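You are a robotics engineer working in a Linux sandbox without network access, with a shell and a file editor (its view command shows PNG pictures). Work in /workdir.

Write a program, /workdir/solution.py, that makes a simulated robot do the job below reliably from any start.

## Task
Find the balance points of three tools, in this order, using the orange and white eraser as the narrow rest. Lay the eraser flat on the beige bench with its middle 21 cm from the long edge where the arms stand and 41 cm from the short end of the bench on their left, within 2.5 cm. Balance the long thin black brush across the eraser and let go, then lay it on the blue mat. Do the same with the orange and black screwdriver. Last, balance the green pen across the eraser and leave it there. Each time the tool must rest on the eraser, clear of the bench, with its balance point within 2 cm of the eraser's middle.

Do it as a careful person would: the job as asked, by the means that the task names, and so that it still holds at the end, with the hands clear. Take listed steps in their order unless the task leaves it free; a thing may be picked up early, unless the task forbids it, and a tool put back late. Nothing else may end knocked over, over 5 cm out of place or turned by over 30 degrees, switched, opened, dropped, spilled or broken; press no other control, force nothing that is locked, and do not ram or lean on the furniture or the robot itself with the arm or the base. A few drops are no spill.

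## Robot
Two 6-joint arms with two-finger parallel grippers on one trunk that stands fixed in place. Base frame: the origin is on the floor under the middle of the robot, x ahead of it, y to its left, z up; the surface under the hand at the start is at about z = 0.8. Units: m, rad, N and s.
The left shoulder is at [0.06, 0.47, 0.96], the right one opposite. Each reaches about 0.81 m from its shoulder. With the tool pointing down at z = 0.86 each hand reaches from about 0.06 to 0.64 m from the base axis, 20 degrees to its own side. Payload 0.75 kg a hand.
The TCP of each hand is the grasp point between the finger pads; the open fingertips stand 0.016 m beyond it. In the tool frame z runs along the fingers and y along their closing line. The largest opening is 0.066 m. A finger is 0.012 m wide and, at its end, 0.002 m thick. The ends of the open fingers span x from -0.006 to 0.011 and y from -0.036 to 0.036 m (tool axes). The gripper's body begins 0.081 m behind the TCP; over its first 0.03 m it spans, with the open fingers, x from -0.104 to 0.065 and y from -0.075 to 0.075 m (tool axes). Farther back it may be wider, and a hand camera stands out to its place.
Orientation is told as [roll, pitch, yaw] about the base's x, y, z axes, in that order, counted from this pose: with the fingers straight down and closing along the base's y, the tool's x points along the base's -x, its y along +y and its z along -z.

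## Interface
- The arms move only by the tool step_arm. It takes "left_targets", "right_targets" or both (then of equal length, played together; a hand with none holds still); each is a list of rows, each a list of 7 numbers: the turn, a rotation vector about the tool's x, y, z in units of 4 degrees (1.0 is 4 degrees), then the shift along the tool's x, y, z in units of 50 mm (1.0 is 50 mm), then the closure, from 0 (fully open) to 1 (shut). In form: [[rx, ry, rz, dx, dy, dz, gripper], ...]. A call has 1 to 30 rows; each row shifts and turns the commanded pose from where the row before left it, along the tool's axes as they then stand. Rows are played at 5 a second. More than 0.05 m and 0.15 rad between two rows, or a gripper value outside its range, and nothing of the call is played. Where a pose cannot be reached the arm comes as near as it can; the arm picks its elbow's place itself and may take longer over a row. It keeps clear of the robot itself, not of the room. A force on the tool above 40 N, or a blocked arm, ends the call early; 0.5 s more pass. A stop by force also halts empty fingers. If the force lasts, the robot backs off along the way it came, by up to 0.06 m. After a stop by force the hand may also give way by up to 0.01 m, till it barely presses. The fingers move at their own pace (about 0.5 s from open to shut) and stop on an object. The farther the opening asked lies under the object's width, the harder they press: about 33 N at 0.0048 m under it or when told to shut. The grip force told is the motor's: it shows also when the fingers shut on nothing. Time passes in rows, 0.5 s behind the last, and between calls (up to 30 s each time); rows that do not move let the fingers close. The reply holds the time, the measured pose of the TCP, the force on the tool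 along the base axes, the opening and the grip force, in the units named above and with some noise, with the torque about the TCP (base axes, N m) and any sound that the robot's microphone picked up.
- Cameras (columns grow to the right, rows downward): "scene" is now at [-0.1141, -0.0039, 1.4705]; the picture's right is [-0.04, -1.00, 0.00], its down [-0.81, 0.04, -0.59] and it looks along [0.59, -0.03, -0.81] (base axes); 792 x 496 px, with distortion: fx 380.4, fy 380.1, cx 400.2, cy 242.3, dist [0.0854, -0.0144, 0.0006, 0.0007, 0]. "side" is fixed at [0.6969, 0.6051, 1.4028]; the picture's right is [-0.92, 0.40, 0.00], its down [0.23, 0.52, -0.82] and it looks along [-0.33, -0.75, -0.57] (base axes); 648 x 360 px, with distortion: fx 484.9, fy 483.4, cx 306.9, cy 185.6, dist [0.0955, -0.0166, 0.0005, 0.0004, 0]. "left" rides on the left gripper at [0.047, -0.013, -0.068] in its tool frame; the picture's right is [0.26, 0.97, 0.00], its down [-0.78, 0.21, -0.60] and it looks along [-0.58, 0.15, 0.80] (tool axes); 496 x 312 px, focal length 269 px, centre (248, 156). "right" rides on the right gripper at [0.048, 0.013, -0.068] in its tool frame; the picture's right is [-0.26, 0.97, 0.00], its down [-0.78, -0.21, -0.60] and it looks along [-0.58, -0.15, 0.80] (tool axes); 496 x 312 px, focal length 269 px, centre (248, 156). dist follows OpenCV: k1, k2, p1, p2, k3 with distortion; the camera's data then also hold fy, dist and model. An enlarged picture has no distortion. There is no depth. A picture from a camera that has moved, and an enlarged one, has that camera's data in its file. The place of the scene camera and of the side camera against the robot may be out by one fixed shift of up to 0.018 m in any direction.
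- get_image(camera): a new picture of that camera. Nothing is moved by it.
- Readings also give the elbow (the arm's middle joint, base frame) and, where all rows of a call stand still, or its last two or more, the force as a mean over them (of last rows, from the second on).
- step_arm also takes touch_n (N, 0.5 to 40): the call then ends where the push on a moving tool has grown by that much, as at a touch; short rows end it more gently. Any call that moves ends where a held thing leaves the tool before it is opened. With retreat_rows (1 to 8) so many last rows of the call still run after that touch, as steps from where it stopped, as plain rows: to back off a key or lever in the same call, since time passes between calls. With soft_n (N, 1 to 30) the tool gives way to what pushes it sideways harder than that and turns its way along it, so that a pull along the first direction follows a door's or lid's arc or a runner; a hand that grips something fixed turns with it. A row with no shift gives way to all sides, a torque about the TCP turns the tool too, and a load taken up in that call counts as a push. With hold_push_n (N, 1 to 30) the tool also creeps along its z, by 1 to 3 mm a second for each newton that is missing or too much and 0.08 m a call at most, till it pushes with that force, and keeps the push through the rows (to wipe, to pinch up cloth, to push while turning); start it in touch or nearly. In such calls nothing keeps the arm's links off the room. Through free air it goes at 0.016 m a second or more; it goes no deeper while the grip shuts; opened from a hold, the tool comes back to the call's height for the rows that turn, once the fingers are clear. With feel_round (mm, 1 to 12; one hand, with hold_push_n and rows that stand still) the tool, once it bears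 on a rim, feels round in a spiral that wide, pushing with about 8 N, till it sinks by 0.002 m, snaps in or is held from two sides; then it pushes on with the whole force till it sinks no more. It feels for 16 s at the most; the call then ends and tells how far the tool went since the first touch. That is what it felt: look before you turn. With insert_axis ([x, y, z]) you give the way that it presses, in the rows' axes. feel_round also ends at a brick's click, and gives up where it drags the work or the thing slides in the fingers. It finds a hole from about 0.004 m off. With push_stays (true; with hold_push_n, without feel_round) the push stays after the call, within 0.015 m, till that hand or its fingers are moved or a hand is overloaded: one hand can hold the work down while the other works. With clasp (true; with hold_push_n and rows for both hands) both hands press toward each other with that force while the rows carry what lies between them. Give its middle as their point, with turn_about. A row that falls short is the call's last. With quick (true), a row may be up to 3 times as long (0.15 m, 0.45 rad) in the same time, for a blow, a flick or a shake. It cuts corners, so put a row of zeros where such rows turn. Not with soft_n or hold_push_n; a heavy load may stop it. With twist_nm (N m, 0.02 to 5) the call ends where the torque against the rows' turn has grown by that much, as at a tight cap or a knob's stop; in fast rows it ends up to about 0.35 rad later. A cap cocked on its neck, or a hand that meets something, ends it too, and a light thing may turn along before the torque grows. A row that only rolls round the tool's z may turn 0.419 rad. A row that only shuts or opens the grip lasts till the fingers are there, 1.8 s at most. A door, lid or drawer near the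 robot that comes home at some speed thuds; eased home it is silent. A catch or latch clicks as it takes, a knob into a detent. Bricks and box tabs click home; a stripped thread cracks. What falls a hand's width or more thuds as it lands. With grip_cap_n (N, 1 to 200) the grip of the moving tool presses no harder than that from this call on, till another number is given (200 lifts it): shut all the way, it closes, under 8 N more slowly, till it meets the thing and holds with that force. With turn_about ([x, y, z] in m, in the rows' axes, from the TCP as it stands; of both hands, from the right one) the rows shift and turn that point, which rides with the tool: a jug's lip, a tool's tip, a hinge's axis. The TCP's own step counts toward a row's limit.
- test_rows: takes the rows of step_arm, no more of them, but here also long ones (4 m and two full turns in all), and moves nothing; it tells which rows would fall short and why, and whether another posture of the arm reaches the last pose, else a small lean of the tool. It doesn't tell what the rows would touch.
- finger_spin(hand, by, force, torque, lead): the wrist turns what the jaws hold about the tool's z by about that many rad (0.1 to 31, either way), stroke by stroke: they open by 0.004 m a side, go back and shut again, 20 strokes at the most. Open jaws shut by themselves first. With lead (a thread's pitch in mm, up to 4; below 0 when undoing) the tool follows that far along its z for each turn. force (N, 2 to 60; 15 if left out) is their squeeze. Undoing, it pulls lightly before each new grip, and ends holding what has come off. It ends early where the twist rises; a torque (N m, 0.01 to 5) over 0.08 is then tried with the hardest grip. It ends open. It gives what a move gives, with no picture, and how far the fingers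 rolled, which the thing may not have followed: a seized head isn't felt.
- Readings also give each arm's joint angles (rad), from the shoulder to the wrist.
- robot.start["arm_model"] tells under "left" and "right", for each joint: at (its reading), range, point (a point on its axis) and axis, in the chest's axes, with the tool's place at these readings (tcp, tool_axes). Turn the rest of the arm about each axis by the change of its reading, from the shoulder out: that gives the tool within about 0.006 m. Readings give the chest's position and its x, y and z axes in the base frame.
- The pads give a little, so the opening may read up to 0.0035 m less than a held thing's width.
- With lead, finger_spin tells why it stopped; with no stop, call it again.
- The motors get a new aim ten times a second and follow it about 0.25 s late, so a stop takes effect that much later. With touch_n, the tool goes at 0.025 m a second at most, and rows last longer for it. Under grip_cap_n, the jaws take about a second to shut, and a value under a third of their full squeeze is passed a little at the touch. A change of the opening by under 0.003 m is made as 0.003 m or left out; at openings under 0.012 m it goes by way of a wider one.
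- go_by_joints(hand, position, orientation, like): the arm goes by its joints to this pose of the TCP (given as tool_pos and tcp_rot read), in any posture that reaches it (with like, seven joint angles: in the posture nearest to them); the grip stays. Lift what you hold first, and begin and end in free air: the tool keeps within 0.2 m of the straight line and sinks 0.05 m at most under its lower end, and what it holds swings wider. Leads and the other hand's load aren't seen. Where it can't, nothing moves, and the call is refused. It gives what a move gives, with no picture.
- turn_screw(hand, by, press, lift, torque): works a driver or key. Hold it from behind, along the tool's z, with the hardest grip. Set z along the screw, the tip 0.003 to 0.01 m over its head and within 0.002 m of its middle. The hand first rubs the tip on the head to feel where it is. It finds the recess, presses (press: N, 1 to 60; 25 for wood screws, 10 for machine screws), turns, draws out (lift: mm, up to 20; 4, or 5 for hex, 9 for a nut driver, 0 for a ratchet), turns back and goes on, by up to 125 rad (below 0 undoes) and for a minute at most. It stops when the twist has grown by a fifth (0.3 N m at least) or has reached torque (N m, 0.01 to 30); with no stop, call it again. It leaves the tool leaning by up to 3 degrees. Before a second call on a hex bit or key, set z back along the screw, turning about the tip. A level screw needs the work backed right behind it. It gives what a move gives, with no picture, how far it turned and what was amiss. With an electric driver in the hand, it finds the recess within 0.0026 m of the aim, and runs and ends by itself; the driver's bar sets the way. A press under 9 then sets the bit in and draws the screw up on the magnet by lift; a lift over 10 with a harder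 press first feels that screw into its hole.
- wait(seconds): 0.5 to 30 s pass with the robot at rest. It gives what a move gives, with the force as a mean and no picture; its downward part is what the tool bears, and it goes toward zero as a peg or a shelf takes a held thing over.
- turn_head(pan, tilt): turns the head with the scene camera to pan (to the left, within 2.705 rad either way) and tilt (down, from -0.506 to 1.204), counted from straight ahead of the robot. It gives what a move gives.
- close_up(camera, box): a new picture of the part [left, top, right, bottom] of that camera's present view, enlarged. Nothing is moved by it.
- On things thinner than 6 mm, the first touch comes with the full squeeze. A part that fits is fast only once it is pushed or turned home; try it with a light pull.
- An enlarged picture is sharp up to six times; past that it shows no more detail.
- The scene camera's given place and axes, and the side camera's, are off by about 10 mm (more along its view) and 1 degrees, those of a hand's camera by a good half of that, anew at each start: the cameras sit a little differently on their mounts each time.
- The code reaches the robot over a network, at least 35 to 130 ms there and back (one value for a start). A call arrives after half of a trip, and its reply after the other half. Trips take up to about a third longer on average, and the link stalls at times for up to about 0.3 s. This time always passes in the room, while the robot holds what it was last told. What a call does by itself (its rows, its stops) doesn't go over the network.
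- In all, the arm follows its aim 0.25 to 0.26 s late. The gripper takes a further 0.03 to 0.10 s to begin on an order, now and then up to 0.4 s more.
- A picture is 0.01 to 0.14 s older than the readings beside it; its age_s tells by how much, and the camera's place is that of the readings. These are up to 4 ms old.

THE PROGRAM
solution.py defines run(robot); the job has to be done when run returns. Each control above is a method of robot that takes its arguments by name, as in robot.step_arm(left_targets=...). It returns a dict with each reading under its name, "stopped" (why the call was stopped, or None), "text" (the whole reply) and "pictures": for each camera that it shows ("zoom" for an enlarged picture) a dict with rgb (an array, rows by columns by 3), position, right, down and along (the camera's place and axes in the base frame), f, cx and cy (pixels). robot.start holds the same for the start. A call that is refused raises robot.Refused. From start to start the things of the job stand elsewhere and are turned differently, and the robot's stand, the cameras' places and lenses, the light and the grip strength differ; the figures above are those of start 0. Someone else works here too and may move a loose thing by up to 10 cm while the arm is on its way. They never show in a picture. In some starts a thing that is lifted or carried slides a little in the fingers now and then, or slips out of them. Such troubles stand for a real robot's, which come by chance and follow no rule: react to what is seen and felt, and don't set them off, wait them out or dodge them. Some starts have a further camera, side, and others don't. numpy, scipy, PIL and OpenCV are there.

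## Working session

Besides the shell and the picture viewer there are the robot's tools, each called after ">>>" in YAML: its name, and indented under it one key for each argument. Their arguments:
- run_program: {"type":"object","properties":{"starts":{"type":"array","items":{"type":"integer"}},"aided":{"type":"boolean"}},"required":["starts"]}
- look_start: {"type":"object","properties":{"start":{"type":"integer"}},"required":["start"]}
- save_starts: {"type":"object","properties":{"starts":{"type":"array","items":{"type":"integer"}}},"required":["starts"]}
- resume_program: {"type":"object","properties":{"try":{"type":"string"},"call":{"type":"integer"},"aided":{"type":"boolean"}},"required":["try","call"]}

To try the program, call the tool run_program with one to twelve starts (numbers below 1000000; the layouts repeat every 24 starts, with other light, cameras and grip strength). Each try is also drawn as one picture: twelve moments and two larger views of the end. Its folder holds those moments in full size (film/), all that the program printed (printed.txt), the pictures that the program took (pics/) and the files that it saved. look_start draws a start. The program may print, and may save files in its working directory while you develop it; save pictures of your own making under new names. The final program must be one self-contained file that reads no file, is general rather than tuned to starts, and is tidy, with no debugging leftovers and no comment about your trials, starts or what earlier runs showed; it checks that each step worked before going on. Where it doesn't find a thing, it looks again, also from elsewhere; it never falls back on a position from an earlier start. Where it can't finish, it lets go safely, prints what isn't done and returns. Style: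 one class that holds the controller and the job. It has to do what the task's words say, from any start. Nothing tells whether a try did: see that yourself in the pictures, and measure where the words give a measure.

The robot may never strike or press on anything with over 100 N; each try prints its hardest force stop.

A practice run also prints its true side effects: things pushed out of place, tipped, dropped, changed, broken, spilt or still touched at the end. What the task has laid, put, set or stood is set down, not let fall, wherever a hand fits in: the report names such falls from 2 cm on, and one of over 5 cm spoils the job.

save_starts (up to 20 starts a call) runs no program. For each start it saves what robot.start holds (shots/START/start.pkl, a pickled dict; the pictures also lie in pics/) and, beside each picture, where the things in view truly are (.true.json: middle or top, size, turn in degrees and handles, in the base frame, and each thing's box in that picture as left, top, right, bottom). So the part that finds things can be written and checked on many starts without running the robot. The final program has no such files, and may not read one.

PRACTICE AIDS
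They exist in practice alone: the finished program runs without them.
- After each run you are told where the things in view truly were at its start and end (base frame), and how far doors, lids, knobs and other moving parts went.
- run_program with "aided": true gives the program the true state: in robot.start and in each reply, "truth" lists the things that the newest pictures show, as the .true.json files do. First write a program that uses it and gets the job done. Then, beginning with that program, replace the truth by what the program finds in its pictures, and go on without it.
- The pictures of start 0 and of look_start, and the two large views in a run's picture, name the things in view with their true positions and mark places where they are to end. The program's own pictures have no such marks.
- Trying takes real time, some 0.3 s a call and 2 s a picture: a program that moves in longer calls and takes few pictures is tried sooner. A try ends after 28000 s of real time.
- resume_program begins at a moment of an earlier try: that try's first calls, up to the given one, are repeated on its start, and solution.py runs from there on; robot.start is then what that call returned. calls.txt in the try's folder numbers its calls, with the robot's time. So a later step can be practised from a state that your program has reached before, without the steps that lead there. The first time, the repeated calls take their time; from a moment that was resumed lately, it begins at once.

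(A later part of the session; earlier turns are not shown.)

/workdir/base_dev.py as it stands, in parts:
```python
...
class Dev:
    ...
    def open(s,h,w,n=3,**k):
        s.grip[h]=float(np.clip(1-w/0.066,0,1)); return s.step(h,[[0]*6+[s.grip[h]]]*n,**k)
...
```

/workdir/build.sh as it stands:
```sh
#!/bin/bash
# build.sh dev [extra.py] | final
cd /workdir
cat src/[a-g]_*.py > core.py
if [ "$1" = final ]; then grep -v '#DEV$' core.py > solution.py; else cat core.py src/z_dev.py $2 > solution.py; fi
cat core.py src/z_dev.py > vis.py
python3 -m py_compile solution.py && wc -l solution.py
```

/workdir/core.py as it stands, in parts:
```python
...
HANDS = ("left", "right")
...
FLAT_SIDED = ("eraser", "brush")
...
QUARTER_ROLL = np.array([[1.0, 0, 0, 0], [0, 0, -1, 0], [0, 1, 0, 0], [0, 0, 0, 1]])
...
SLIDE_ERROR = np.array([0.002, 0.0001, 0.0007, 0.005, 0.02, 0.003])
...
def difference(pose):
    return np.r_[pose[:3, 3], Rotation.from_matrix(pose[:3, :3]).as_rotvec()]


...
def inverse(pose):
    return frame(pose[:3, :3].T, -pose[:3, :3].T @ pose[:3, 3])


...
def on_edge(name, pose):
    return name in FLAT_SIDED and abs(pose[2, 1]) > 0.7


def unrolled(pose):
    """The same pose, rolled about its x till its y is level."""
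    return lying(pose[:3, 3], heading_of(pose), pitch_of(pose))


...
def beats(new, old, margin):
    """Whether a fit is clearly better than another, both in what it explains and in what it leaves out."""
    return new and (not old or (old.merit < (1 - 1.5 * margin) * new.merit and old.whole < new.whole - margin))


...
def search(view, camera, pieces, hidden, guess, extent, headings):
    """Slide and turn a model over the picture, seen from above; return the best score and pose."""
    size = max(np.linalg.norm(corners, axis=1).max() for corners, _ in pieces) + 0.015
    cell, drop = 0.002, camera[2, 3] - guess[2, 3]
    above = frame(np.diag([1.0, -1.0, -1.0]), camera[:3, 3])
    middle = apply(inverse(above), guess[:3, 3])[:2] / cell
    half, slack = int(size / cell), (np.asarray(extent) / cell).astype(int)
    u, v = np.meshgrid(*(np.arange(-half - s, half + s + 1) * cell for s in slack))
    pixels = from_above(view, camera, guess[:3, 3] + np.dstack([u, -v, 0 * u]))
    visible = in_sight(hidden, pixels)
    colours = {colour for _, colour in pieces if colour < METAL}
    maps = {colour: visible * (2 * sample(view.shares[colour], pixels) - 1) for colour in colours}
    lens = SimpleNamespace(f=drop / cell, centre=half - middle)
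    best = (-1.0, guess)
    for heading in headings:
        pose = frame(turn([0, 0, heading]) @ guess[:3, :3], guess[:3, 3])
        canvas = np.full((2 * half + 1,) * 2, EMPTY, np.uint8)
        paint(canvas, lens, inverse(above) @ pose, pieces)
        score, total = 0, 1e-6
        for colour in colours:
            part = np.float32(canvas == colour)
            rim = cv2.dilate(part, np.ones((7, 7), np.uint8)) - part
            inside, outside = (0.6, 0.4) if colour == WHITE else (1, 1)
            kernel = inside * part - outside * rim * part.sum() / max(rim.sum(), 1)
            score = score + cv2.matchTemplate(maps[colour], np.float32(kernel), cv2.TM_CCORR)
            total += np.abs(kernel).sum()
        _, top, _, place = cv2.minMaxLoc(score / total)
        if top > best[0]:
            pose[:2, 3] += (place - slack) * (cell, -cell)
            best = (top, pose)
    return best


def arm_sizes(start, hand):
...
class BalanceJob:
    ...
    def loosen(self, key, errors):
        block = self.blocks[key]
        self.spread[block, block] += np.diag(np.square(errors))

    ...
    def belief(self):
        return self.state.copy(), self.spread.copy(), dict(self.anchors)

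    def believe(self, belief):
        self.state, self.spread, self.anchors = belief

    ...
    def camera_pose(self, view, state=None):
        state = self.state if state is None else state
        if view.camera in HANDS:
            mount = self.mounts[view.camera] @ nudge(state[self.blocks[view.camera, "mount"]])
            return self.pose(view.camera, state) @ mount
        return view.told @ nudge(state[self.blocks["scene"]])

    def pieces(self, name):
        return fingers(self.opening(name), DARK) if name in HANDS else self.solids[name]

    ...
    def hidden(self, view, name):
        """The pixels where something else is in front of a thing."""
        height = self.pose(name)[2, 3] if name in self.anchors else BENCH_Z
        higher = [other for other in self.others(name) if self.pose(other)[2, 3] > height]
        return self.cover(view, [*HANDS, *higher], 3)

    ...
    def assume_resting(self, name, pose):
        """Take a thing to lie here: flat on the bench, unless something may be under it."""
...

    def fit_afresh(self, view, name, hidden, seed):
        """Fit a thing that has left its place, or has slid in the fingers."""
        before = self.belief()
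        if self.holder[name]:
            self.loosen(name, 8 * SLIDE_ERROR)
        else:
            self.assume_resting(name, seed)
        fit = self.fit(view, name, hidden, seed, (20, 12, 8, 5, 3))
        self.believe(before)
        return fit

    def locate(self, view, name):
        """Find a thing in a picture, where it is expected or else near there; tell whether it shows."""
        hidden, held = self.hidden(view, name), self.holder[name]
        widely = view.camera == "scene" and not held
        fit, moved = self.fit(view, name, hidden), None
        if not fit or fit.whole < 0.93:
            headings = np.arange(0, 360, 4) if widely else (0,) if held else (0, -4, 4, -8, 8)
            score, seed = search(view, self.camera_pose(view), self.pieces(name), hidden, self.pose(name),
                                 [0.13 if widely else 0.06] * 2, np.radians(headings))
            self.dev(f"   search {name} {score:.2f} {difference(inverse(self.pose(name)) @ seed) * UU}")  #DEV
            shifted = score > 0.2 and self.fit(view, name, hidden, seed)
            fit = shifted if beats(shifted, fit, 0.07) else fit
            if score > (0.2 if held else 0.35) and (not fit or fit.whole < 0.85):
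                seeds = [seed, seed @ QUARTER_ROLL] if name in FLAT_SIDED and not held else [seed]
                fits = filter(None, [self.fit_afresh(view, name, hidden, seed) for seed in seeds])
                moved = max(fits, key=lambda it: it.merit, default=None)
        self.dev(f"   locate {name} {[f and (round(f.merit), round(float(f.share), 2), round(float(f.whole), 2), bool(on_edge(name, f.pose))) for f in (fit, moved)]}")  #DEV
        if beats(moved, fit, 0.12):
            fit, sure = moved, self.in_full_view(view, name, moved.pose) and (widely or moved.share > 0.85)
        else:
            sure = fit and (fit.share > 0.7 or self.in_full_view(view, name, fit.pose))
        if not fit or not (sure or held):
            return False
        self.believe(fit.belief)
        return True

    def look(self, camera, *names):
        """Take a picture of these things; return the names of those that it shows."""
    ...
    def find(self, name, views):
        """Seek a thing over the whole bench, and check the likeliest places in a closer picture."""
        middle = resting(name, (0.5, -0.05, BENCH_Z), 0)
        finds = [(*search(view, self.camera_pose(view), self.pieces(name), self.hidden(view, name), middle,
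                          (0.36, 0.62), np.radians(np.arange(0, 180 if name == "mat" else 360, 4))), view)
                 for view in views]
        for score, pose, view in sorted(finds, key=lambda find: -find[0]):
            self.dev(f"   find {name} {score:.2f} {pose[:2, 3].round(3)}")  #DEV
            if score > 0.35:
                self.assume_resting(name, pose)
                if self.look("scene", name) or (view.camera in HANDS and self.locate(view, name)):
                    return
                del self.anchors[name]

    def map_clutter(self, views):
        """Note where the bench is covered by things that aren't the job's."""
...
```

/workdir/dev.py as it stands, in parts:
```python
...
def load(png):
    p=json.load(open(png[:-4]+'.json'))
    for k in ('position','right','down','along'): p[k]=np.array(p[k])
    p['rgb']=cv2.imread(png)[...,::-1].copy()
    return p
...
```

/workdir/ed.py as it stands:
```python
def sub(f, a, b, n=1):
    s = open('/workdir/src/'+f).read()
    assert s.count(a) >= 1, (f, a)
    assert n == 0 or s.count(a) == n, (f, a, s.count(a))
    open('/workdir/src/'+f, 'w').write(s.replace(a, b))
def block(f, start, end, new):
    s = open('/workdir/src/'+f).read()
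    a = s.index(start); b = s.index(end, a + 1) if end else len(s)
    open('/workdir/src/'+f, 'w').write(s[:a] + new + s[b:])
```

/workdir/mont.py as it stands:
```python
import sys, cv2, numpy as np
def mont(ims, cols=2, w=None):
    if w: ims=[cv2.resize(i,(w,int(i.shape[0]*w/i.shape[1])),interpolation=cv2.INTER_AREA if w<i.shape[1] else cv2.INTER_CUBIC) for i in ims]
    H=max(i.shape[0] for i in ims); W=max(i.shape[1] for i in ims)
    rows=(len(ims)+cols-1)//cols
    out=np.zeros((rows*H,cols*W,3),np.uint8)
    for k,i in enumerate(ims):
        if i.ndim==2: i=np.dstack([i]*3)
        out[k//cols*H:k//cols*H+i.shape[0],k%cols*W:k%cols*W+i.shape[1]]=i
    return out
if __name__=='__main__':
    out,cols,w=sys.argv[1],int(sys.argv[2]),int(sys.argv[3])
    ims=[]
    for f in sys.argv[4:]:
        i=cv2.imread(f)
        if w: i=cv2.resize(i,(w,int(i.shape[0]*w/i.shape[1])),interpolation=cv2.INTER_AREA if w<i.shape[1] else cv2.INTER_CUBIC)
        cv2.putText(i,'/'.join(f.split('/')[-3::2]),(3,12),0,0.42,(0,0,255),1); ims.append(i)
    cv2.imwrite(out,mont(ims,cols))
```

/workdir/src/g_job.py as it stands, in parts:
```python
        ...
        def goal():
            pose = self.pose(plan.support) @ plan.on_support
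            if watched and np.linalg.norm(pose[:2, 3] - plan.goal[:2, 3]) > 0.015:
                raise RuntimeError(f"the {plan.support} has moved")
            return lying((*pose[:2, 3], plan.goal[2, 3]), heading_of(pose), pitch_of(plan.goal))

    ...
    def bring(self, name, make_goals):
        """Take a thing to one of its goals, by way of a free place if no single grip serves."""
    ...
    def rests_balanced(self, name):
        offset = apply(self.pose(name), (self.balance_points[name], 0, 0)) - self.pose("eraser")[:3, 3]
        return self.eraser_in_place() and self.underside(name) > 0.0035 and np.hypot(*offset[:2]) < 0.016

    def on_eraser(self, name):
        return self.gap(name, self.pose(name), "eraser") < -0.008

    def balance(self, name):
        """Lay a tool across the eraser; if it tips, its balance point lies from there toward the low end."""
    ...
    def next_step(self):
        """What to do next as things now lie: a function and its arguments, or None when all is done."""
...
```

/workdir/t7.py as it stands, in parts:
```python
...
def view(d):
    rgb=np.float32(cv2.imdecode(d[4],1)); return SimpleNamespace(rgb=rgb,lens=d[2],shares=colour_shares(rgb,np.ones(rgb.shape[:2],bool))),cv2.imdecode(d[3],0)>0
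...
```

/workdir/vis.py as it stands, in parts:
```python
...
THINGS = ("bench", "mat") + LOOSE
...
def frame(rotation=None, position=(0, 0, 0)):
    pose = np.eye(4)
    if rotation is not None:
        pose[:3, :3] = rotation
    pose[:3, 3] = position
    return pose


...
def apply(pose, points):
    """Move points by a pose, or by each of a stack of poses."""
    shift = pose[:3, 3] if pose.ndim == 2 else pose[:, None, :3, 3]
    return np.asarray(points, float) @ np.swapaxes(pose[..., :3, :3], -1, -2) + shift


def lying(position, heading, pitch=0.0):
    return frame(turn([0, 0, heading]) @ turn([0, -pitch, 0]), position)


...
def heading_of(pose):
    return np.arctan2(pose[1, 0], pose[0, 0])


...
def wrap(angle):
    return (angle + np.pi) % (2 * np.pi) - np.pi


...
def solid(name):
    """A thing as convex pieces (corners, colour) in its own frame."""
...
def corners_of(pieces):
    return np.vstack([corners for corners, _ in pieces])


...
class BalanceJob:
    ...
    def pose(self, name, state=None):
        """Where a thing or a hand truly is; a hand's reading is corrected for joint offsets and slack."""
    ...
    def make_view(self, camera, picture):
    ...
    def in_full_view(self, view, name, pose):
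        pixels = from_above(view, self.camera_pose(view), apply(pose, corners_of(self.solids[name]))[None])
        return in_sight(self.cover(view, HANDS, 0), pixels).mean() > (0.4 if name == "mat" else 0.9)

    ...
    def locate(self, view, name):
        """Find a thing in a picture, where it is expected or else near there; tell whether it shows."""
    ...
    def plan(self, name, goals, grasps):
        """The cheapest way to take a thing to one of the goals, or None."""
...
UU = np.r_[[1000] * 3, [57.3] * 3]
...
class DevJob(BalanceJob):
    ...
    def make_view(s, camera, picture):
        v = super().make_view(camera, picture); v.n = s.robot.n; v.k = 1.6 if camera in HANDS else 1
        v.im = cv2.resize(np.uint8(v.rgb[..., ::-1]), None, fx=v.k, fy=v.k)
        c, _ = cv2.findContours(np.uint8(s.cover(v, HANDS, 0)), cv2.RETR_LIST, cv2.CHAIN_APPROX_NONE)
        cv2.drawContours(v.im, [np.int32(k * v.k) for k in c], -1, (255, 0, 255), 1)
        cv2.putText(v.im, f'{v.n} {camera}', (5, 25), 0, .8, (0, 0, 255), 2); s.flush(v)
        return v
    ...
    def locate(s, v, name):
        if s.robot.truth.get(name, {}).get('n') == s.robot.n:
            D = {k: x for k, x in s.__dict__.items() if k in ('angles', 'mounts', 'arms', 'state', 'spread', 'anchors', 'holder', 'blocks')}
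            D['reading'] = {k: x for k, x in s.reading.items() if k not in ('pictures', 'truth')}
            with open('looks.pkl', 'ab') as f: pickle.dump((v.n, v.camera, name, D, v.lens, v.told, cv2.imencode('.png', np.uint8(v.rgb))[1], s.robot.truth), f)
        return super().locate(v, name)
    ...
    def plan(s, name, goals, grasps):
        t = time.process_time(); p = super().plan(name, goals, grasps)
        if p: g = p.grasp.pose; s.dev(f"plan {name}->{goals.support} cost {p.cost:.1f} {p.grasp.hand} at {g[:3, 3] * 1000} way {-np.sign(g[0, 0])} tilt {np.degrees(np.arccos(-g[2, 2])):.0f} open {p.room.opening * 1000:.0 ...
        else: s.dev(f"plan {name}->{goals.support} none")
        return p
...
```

View /workdir/m.png

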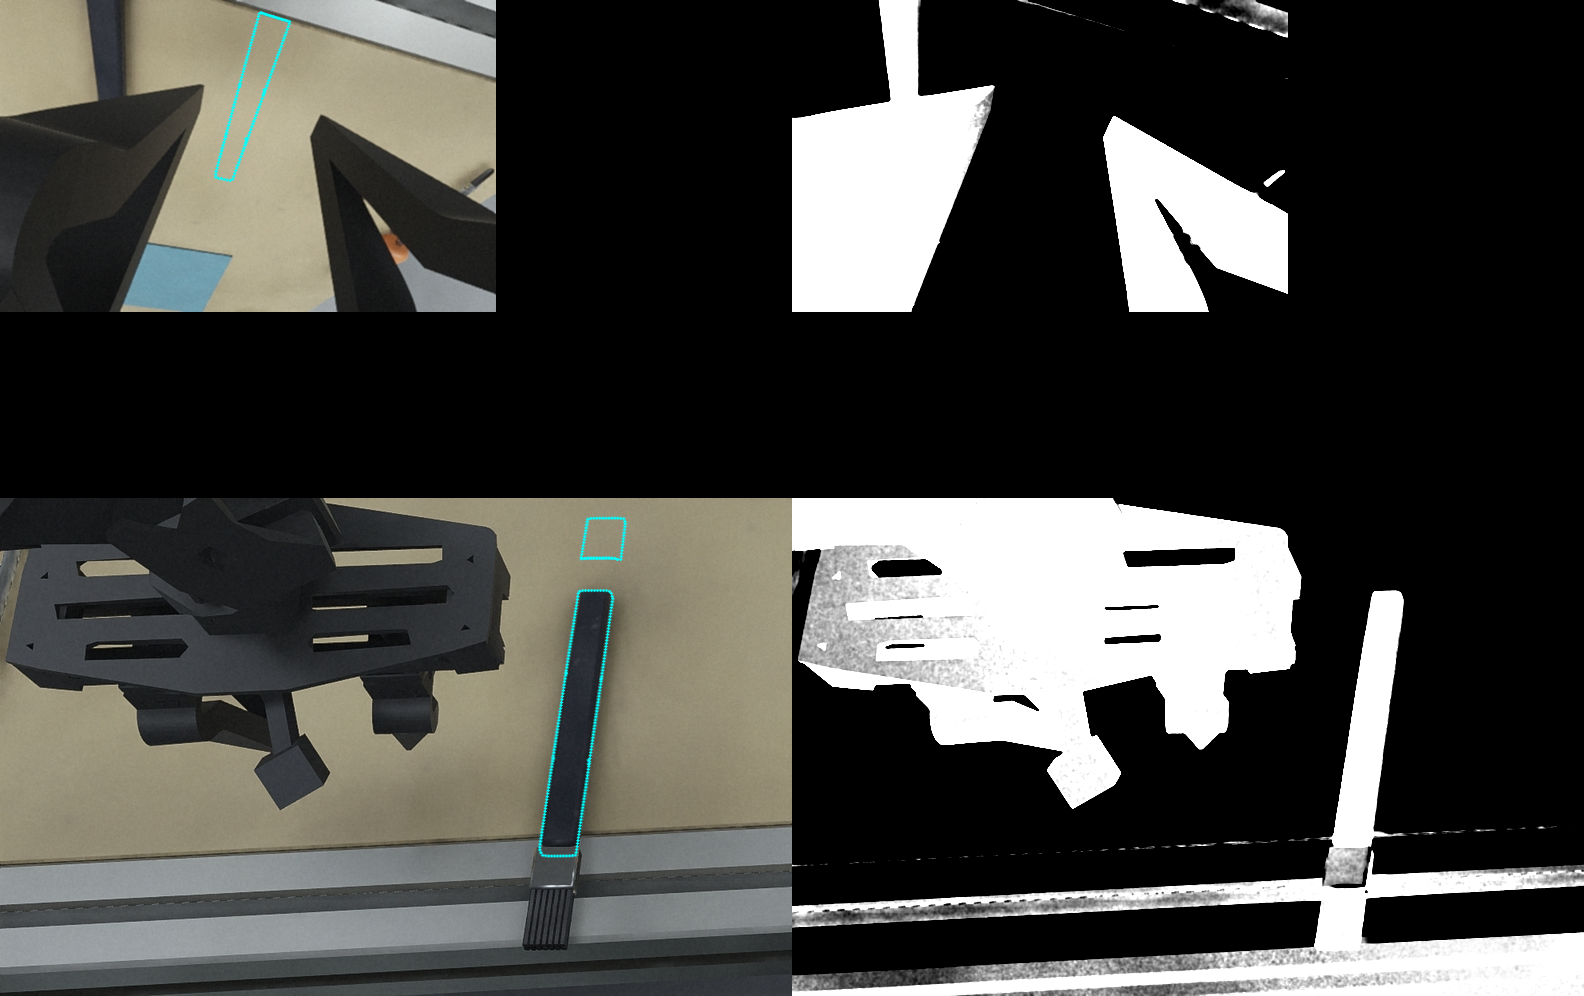

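```bash
cd /workdir && P=runs/016_start18/pics; python mont.py m.png 4 400 $(ls $P/*.png | awk -F/ '{n=$NF+0; if(n>=155 && n<=300) print n, $0}' | sort -n | cut -d' ' -f2 | head -28)
```

```text
(no output)
```

View /workdir/m.png

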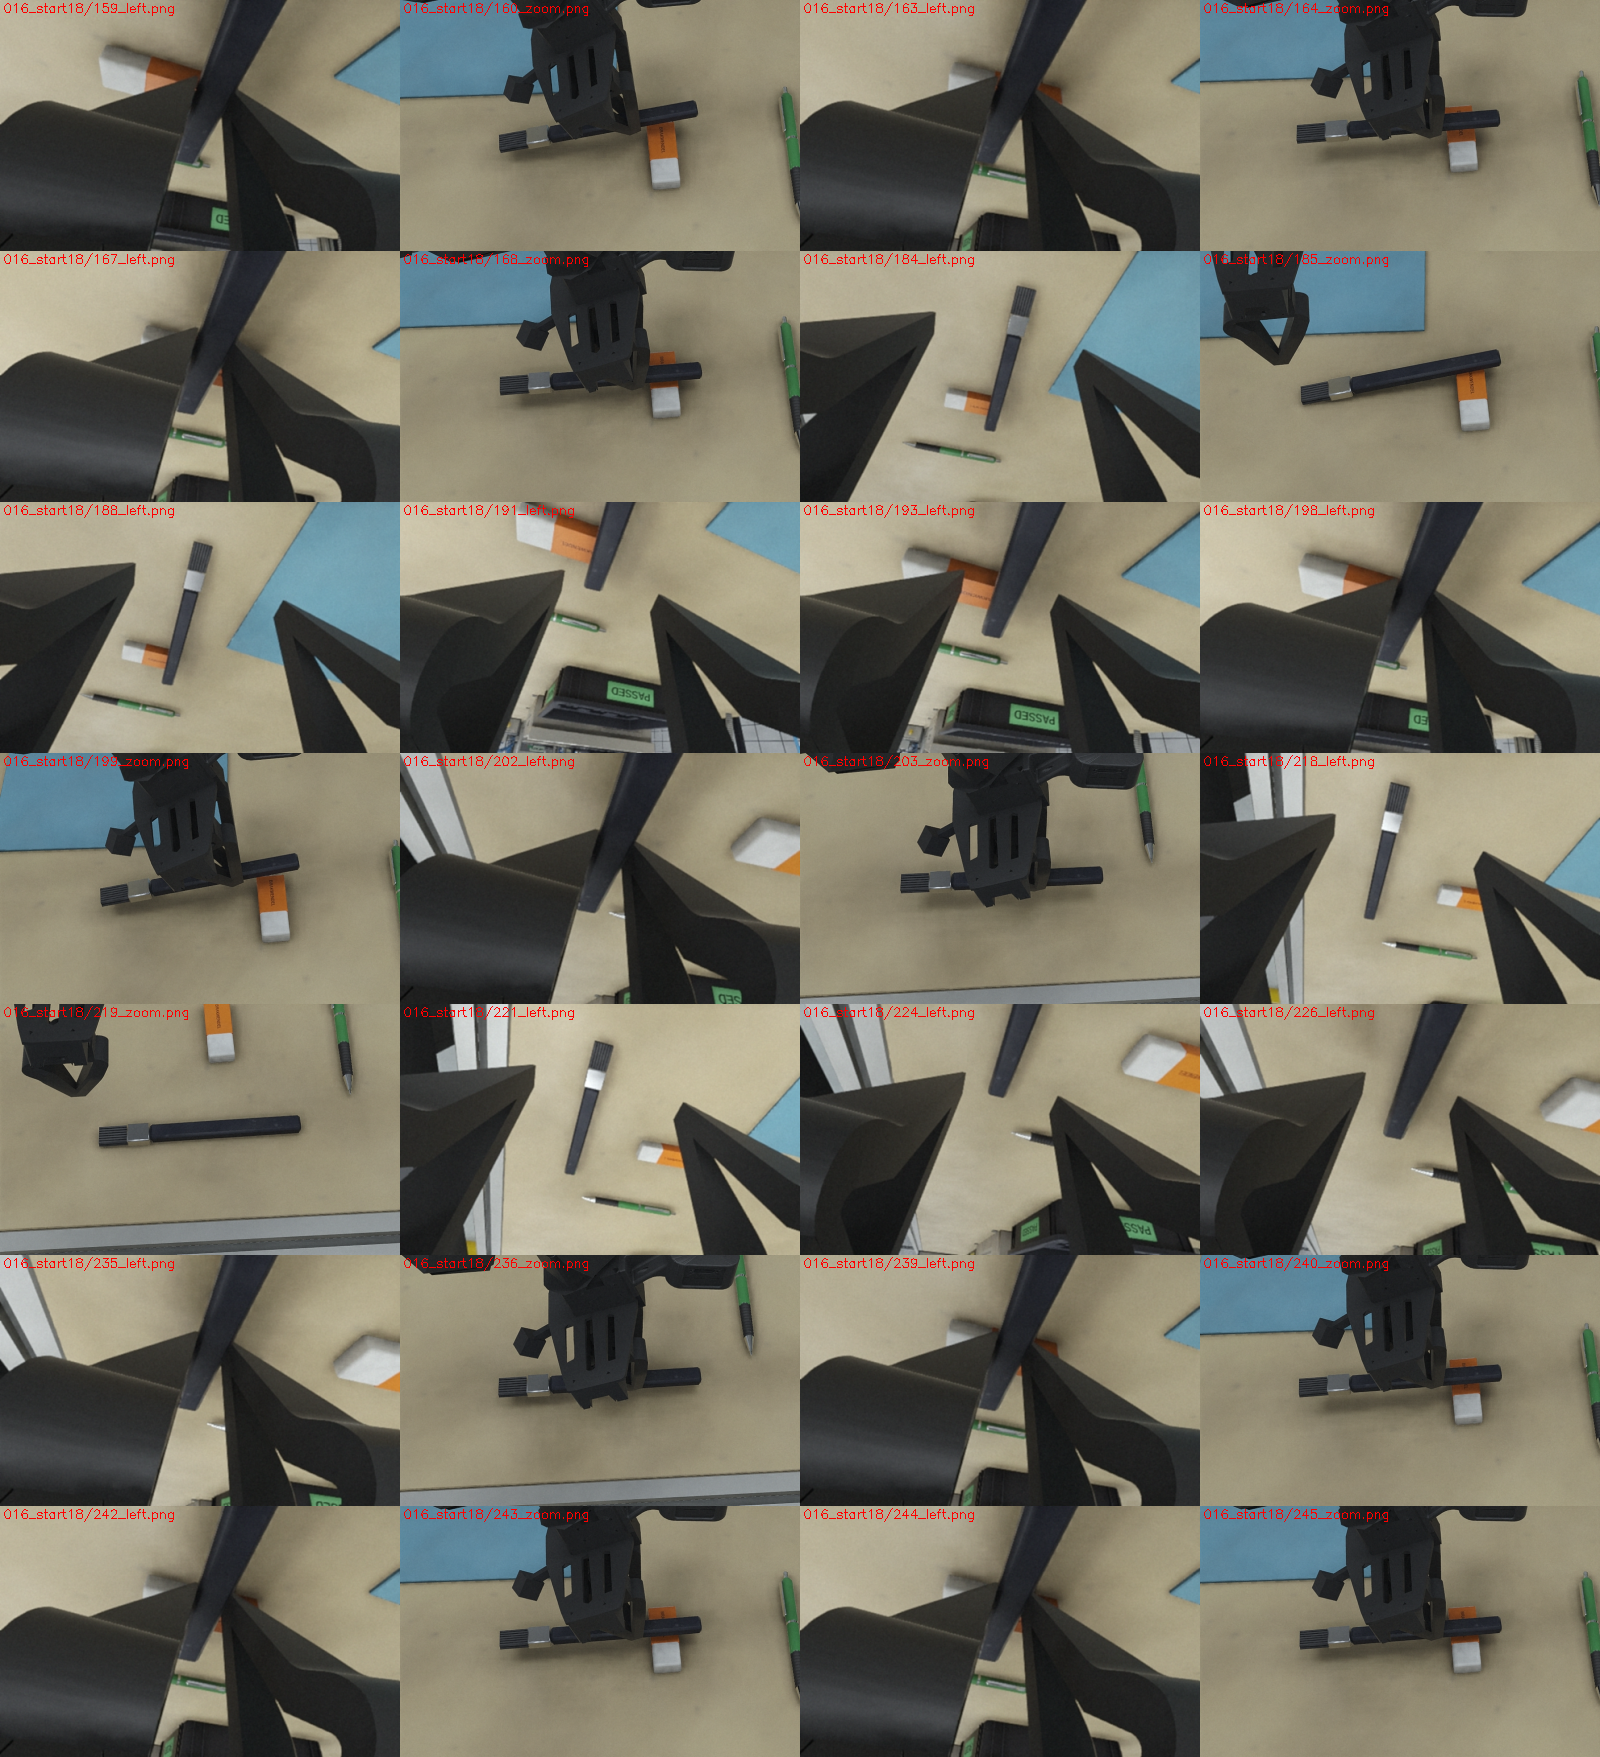

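```bash
cd /workdir && cp -r src src_016 && ls -la runs/*/looks.pkl | awk '{print $5,$9}'; cat ed.py; grep -n "search(" src/*.py; cat > t10.py <<'EOF'
# relocation test: shift (and turn) the belief of a free thing, see whether locate gets it back
import sys, glob, vis
from vis import *
mode=sys.argv[1]; rng=np.random.default_rng(1); R={}
class J(BalanceJob):
    def __init__(s): s.solids={n:solid(n) for n in THINGS}; s.log=[]
    def dev(s,t): s.log.append(t.strip())
    def dev_fit(s,*a): pass
j=J(); t0=time.process_time(); N=0
FLIP={'brush':-.040,'screwdriver':-.103,'eraser':-.023,'pen':-.044}
for f in sys.argv[2:]:
    fh=open(f+'/looks.pkl','rb')
    while True:
        try: n,cam,name,D,lens,told,png,T=pickle.load(fh)
        except EOFError: break
        if name=='mat' or D['holder'][name] or (mode=='shift' and cam!='scene'): continue
        j.__dict__.update(D); j.log=[]
        v=j.make_view(cam,dict(rgb=cv2.imdecode(png,1),f=lens.f,cx=lens.centre[0]+.5,cy=lens.centre[1]+.5,right=told[:3,0],down=told[:3,1],along=told[:3,2],position=told[:3,3]))
        if np.linalg.norm(j.pose(name)[:3,3]-T[name]['centre'])>.03: continue
        if mode!='none' and not j.in_full_view(v,name,j.pose(name)): continue
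        p0=j.pose(name)
        if mode=='shift':
            a=rng.uniform(0,7); j.anchors[name]=frame(None,rng.uniform(.03,.1)*np.array([np.cos(a),np.sin(a),0]))@j.anchors[name]
        if mode=='flip': j.anchors[name]=j.anchors[name]@lying((FLIP[name],0,0),np.pi)
        ok=j.locate(v,name); p=j.pose(name); N+=1
        bad=np.linalg.norm(p[:3,3]-p0[:3,3])>.015 or abs(wrap(heading_of(p)-heading_of(p0)))>.3
        R.setdefault((name,'scene' if cam=='scene' else 'hand'),[]).append((ok and not bad,ok and bad,not ok))
        if ok and bad and (cam=='scene' or mode=='none'): print(f[-11:],n,cam,name,((p[:3,3]-p0[:3,3])*1000),round(np.degrees(wrap(heading_of(p)-heading_of(p0)))),j.log[-1][7:])
for k,v in sorted(R.items()): print(k,'right/wrong/missed',np.sum(v,axis=0))
print('cpu per look',(time.process_time()-t0)/N)
EOF
(python t10.py shift runs/013_* runs/017_* > a.txt &) ; python t10.py flip runs/013_* runs/017_* | tail -20; sleep 20; cat a.txt
```

```text
42415574 runs/013_start48/looks.pkl
70841615 runs/013_start74/looks.pkl
39282070 runs/013_start75/looks.pkl
59990700 runs/013_start79/looks.pkl
39271267 runs/017_start18/looks.pkl
def sub(f, a, b, n=1):
    s = open('/workdir/src/'+f).read()
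    assert s.count(a) >= 1, (f, a)
    assert n == 0 or s.count(a) == n, (f, a, s.count(a))
    open('/workdir/src/'+f, 'w').write(s.replace(a, b))
def block(f, start, end, new):
    s = open('/workdir/src/'+f).read()
    a = s.index(start); b = s.index(end, a + 1) if end else len(s)
    open('/workdir/src/'+f, 'w').write(s[:a] + new + s[b:])
src/b_geom.py:295:def search(view, camera, pieces, hidden, guess, extent, headings):
src/d_see.py:104:            score, seed = search(view, self.camera_pose(view), self.pieces(name), hidden, self.pose(name),
src/d_see.py:157:        finds = [(*search(view, self.camera_pose(view), self.pieces(name), self.hidden(view, name), middle,
('brush', 'hand') right/wrong/missed [ 0 24  2]
('brush', 'scene') right/wrong/missed [27  0  0]
('eraser', 'hand') right/wrong/missed [ 0  3 44]
('eraser', 'scene') right/wrong/missed [47  0  1]
('pen', 'hand') right/wrong/missed [ 0 19 10]
('pen', 'scene') right/wrong/missed [20  0  0]
('screwdriver', 'hand') right/wrong/missed [ 0  0 44]
('screwdriver', 'scene') right/wrong/missed [35  0  1]
cpu per look 0.1537606620505415
013_start48 11 scene screwdriver [-23.5  -3.    3.8] -1 screwdriver [(677, 0.88, 0.86, False), None]
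013_start48 12 scene pen [14.2 10.8 -0. ] -1 pen [(282, 0.91, 0.94, False), None]
013_start79 11 scene screwdriver [-1.8 23.1 -1.1] -1 screwdriver [(626, 0.85, 0.8, False), (612, 0.85, 0.8, False)]
017_start18 12 scene pen [  8.5 -13.7  -0. ] 0 pen [(298, 0.99, 0.98, False), None]
('brush', 'scene') right/wrong/missed [27  0  0]
('eraser', 'scene') right/wrong/missed [48  0  0]
('pen', 'scene') right/wrong/missed [18  2  0]
('screwdriver', 'scene') right/wrong/missed [34  2  0]
cpu per look 0.1605231787328244
```

```bash
cd /workdir && python - <<'EOF'
from ed import *
sub('b_geom.py','''    """Slide and turn a model over the picture, seen from above; return the best score and pose."""''','''    """Slide and turn a model over the picture, seen from above; return the best find and the best reversed one."""''')
sub('b_geom.py','''    best = (-1.0, guess)
''','''    finds = []
''')
sub('b_geom.py','''        if top > best[0]:
            pose[:2, 3] += (place - slack) * (cell, -cell)
            best = (top, pose)
    return best
''','''        pose[:2, 3] += (place - slack) * (cell, -cell)
        finds.append(SimpleNamespace(score=top, pose=pose, view=view))
    best, *rest = sorted(finds, key=lambda find: -find.score)
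    return [best] + [find for find in rest if find.pose[:3, 0] @ best.pose[:3, 0] < -0.9][:1]
''')
block('d_see.py','    def fit_afresh(','    def locate(','''    def fit_afresh(self, view, name, hidden, finds):
        """Fit a thing that has slid in the fingers or left its place; on its edge it must fit clearly better."""
        held, fits = self.holder[name], []
        seeds = [find.pose if held else unrolled(find.pose) for find in finds if find.score > (0.2 if held else 0.35)]
        if name in FLAT_SIDED and not held:
            seeds += [seed @ QUARTER_ROLL for seed in seeds]
        for seed in seeds:
            before = self.belief()
            if held:
                self.loosen(name, 8 * SLIDE_ERROR)
            else:
                self.assume_resting(name, seed)
            fits.append(self.fit(view, name, hidden, seed, (20, 12, 8, 5, 3)))
            self.believe(before)
        return max(filter(None, fits), key=lambda fit: fit.merit * (1 - 0.15 * on_edge(name, fit.pose)), default=None)

''')
block('d_see.py','            score, seed = search(view','        self.dev(f"   locate','''            finds = search(view, self.camera_pose(view), self.pieces(name), hidden, self.pose(name),
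                           [0.13 if widely else 0.06] * 2, np.radians(headings))
            for f in finds: self.dev(f"   search {name} {f.score:.2f} {difference(inverse(self.pose(name)) @ f.pose) * UU}")  #DEV
            shifted = finds[0].score > 0.2 and self.fit(view, name, hidden, finds[0].pose)
            fit = shifted if beats(shifted, fit, 0.07) else fit
            if not fit or fit.whole < 0.85:
                moved = self.fit_afresh(view, name, hidden, finds)
''')
block('d_see.py','        finds = [(*search(view','                del self.anchors[name]\n\n    def map_clutter','''        headings = np.radians(np.arange(0, 180 if name == "mat" else 360, 4))
        finds = [search(view, self.camera_pose(view), self.pieces(name), self.hidden(view, name), middle,
                        (0.36, 0.62), headings)[0] for view in views]
        for find in sorted(finds, key=lambda find: -find.score):
            self.dev(f"   find {name} {find.score:.2f} {find.pose[:2, 3].round(3)}")  #DEV
            if find.score > 0.35:
                self.assume_resting(name, find.pose)
                if self.look("scene", name) or (find.view.camera in HANDS and self.locate(find.view, name)):
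                    return
''')
EOF
grep -n "def balance(" -A18 src/g_job.py; ./build.sh dev; python t9.py; sed -n '/def find(self/,/def map_clutter/p' core.py
```

```text
215:    def balance(self, name):
216-        """Lay a tool across the eraser; if it tips, its balance point lies from there toward the low end."""
217-        self.bring(name, self.balance_goals)
218-        if self.rests_balanced(name):
219-            self.balanced.add(name)
220-            print(f"The {name} balances {1000 * self.balance_points[name]:+.0f} mm from its middle toward its tip.")
221-        elif self.on_eraser(name) and self.eraser_in_place():
222-            pose, corners = self.pose(name), corners_of(self.solids[name])
223-            rest = apply(inverse(pose), self.pose("eraser")[:3, 3])[0]
224-            toward_tip = corners[np.argmin(apply(pose, corners)[:, 2]), 0] > rest
225-            limits = (rest + 0.007, None) if toward_tip else (None, rest - 0.007)
226-            self.balance_points[name] = np.clip(self.balance_points[name], *limits)
227-            print(f"The {name} has tipped toward its {'tip' if toward_tip else 'back end'}.")
228-
229-    def next_step(self):
230-        """What to do next as things now lie: a function and its arguments, or None when all is done."""
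231-        for name in TOOLS[:2]:
232-            if name in self.balanced and not self.on_mat(name):
233-                return self.bring, name, self.mat_goals
1470 solution.py
   search brush 0.20 [-46.   36.1   0.   -0.   -0.   -8. ]
   locate brush [None, None]
060_left False [294.2 201.7 804.4] -179.92589977119448
      fit scene brush 17/132 m44
   search brush 0.66 [-29.9  74.   -0.    0.1   0.1 176. ]
   search brush 0.66 [10.1 72.  -0.1 -0.  -0.  -4. ]
      fit scene brush 185/244 m0
      fit scene brush 227/257 m0
      fit scene brush 66/255 m8
      fit scene brush 71/243 m2
   locate brush [None, (264, 0.88, 0.8, False)]
061_zoom True [285.5 129.3 804.4] 177.31035387951079
    def find(self, name, views):
        """Seek a thing over the whole bench, and check the likeliest places in a closer picture."""
        middle = resting(name, (0.5, -0.05, BENCH_Z), 0)
        headings = np.radians(np.arange(0, 180 if name == "mat" else 360, 4))
        finds = [search(view, self.camera_pose(view), self.pieces(name), self.hidden(view, name), middle,
                        (0.36, 0.62), headings)[0] for view in views]
        for find in sorted(finds, key=lambda find: -find.score):
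            self.dev(f"   find {name} {find.score:.2f} {find.pose[:2, 3].round(3)}")  #DEV
            if find.score > 0.35:
                self.assume_resting(name, find.pose)
                if self.look("scene", name) or (find.view.camera in HANDS and self.locate(find.view, name)):
                    return
                del self.anchors[name]

    def map_clutter(self, views):
```

View /workdir/m.png

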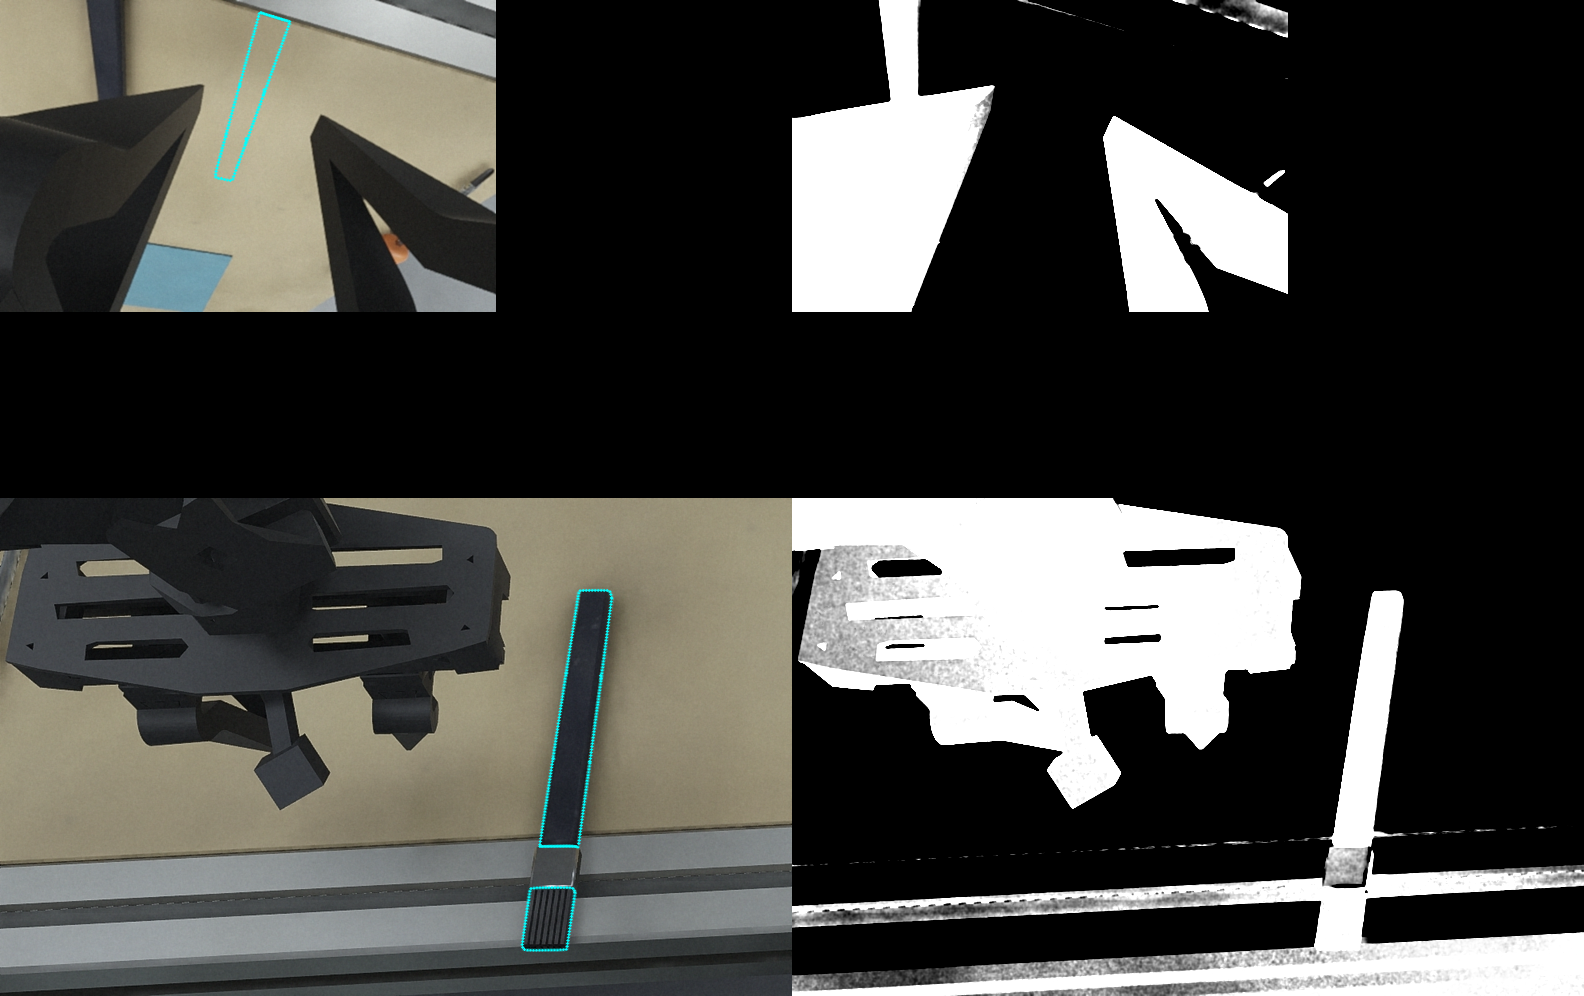

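```bash
cd /workdir && python - <<'EOF'
from ed import *
block('g_job.py','    def balance(self, name):','    def next_step(','''    def balance(self, name):
        """Lay a tool across the eraser; if it tips as it was laid, its balance point lies toward the low end."""
        self.bring(name, self.balance_goals)
        pose, corners = self.pose(name), corners_of(self.solids[name])
        rest = apply(inverse(pose), self.pose("eraser")[:3, 3])[0]
        if self.rests_balanced(name):
            self.balanced.add(name)
            print(f"The {name} balances {1000 * rest:+.0f} mm from its middle toward its tip.")
        elif self.on_eraser(name) and abs(rest - self.balance_points[name]) < 0.016:
            toward_tip = corners[np.argmin(apply(pose, corners)[:, 2]), 0] > rest
            self.balance_points[name] += 0.005 if toward_tip else -0.005
            print(f"The {name} has tipped toward its {'tip' if toward_tip else 'back end'}.")
        else:
            print(f"The {name} doesn't lie on the eraser as it should.")

''')
EOF
cat > x_tmp.py <<'EOF'
DevJob.NOTES=True
MAX_STEPS=20
_init=DevJob.__init__
def _i(s,r):
    _init(s,r); s.once=set()
    s.mode = 'guess' if r.start['truth'] and s.robot.truth['bench']['centre'][1] < 0.35 else 'off'
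    print('mode',s.mode)
    if s.mode=='guess':
        s.balance_points.update(brush=0.016, screwdriver=-0.033, pen=-0.016)
DevJob.__init__=_i
_pick=DevJob.pick
def _p(s,name,plan):
    if s.mode=='off' and plan.support=='eraser' and name not in s.once:
        s.once.add(name)
        d=frame(None,({'brush':0.04,'screwdriver':-0.025,'pen':0.02}[name],0,0))
        plan.goal=plan.goal@d; plan.on_support=plan.on_support@d
    _pick(s,name,plan)
DevJob.pick=_p
_lg=DevJob.let_go
def _l(s,name):
    _lg(s,name)
    if s.mode=='off' and name=='brush' and 'brush' in s.once and 'flip' not in s.once:
        s.once.add('flip'); s.assume_resting(name,s.pose(name)@lying((-.04,0,0),np.pi))
DevJob.let_go=_l
EOF
./build.sh dev x_tmp.py; (python t10.py shift runs/013_* runs/017_* > a.txt &) ; python t10.py none runs/013_* runs/017_* | tail -20; cat a.txt
```

```text
1495 solution.py
('brush', 'hand') right/wrong/missed [43  0  1]
('brush', 'scene') right/wrong/missed [29  0  0]
('eraser', 'hand') right/wrong/missed [59  0 20]
('eraser', 'scene') right/wrong/missed [63  0  2]
('pen', 'hand') right/wrong/missed [31  0  0]
('pen', 'scene') right/wrong/missed [20  0  0]
('screwdriver', 'hand') right/wrong/missed [73  0  4]
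('screwdriver', 'scene') right/wrong/missed [40  0  0]
cpu per look 0.0988778310103896
013_start48 11 scene screwdriver [-23.5  -3.    3.8] -1 screwdriver [(677, 0.88, 0.86, False), None]
013_start48 12 scene pen [14.2 10.8 -0. ] -1 pen [(282, 0.91, 0.94, False), None]
013_start79 11 scene screwdriver [-1.8 23.1 -1.1] -1 screwdriver [(626, 0.85, 0.8, False), (612, 0.85, 0.8, False)]
017_start18 12 scene pen [  8.5 -13.7  -0. ] 0 pen [(298, 0.99, 0.98, False), None]
('brush', 'scene') right/wrong/missed [27  0  0]
('eraser', 'scene') right/wrong/missed [48  0  0]
('pen', 'scene') right/wrong/missed [18  2  0]
('screwdriver', 'scene') right/wrong/missed [34  2  0]
cpu per look 0.18447168270229009
```

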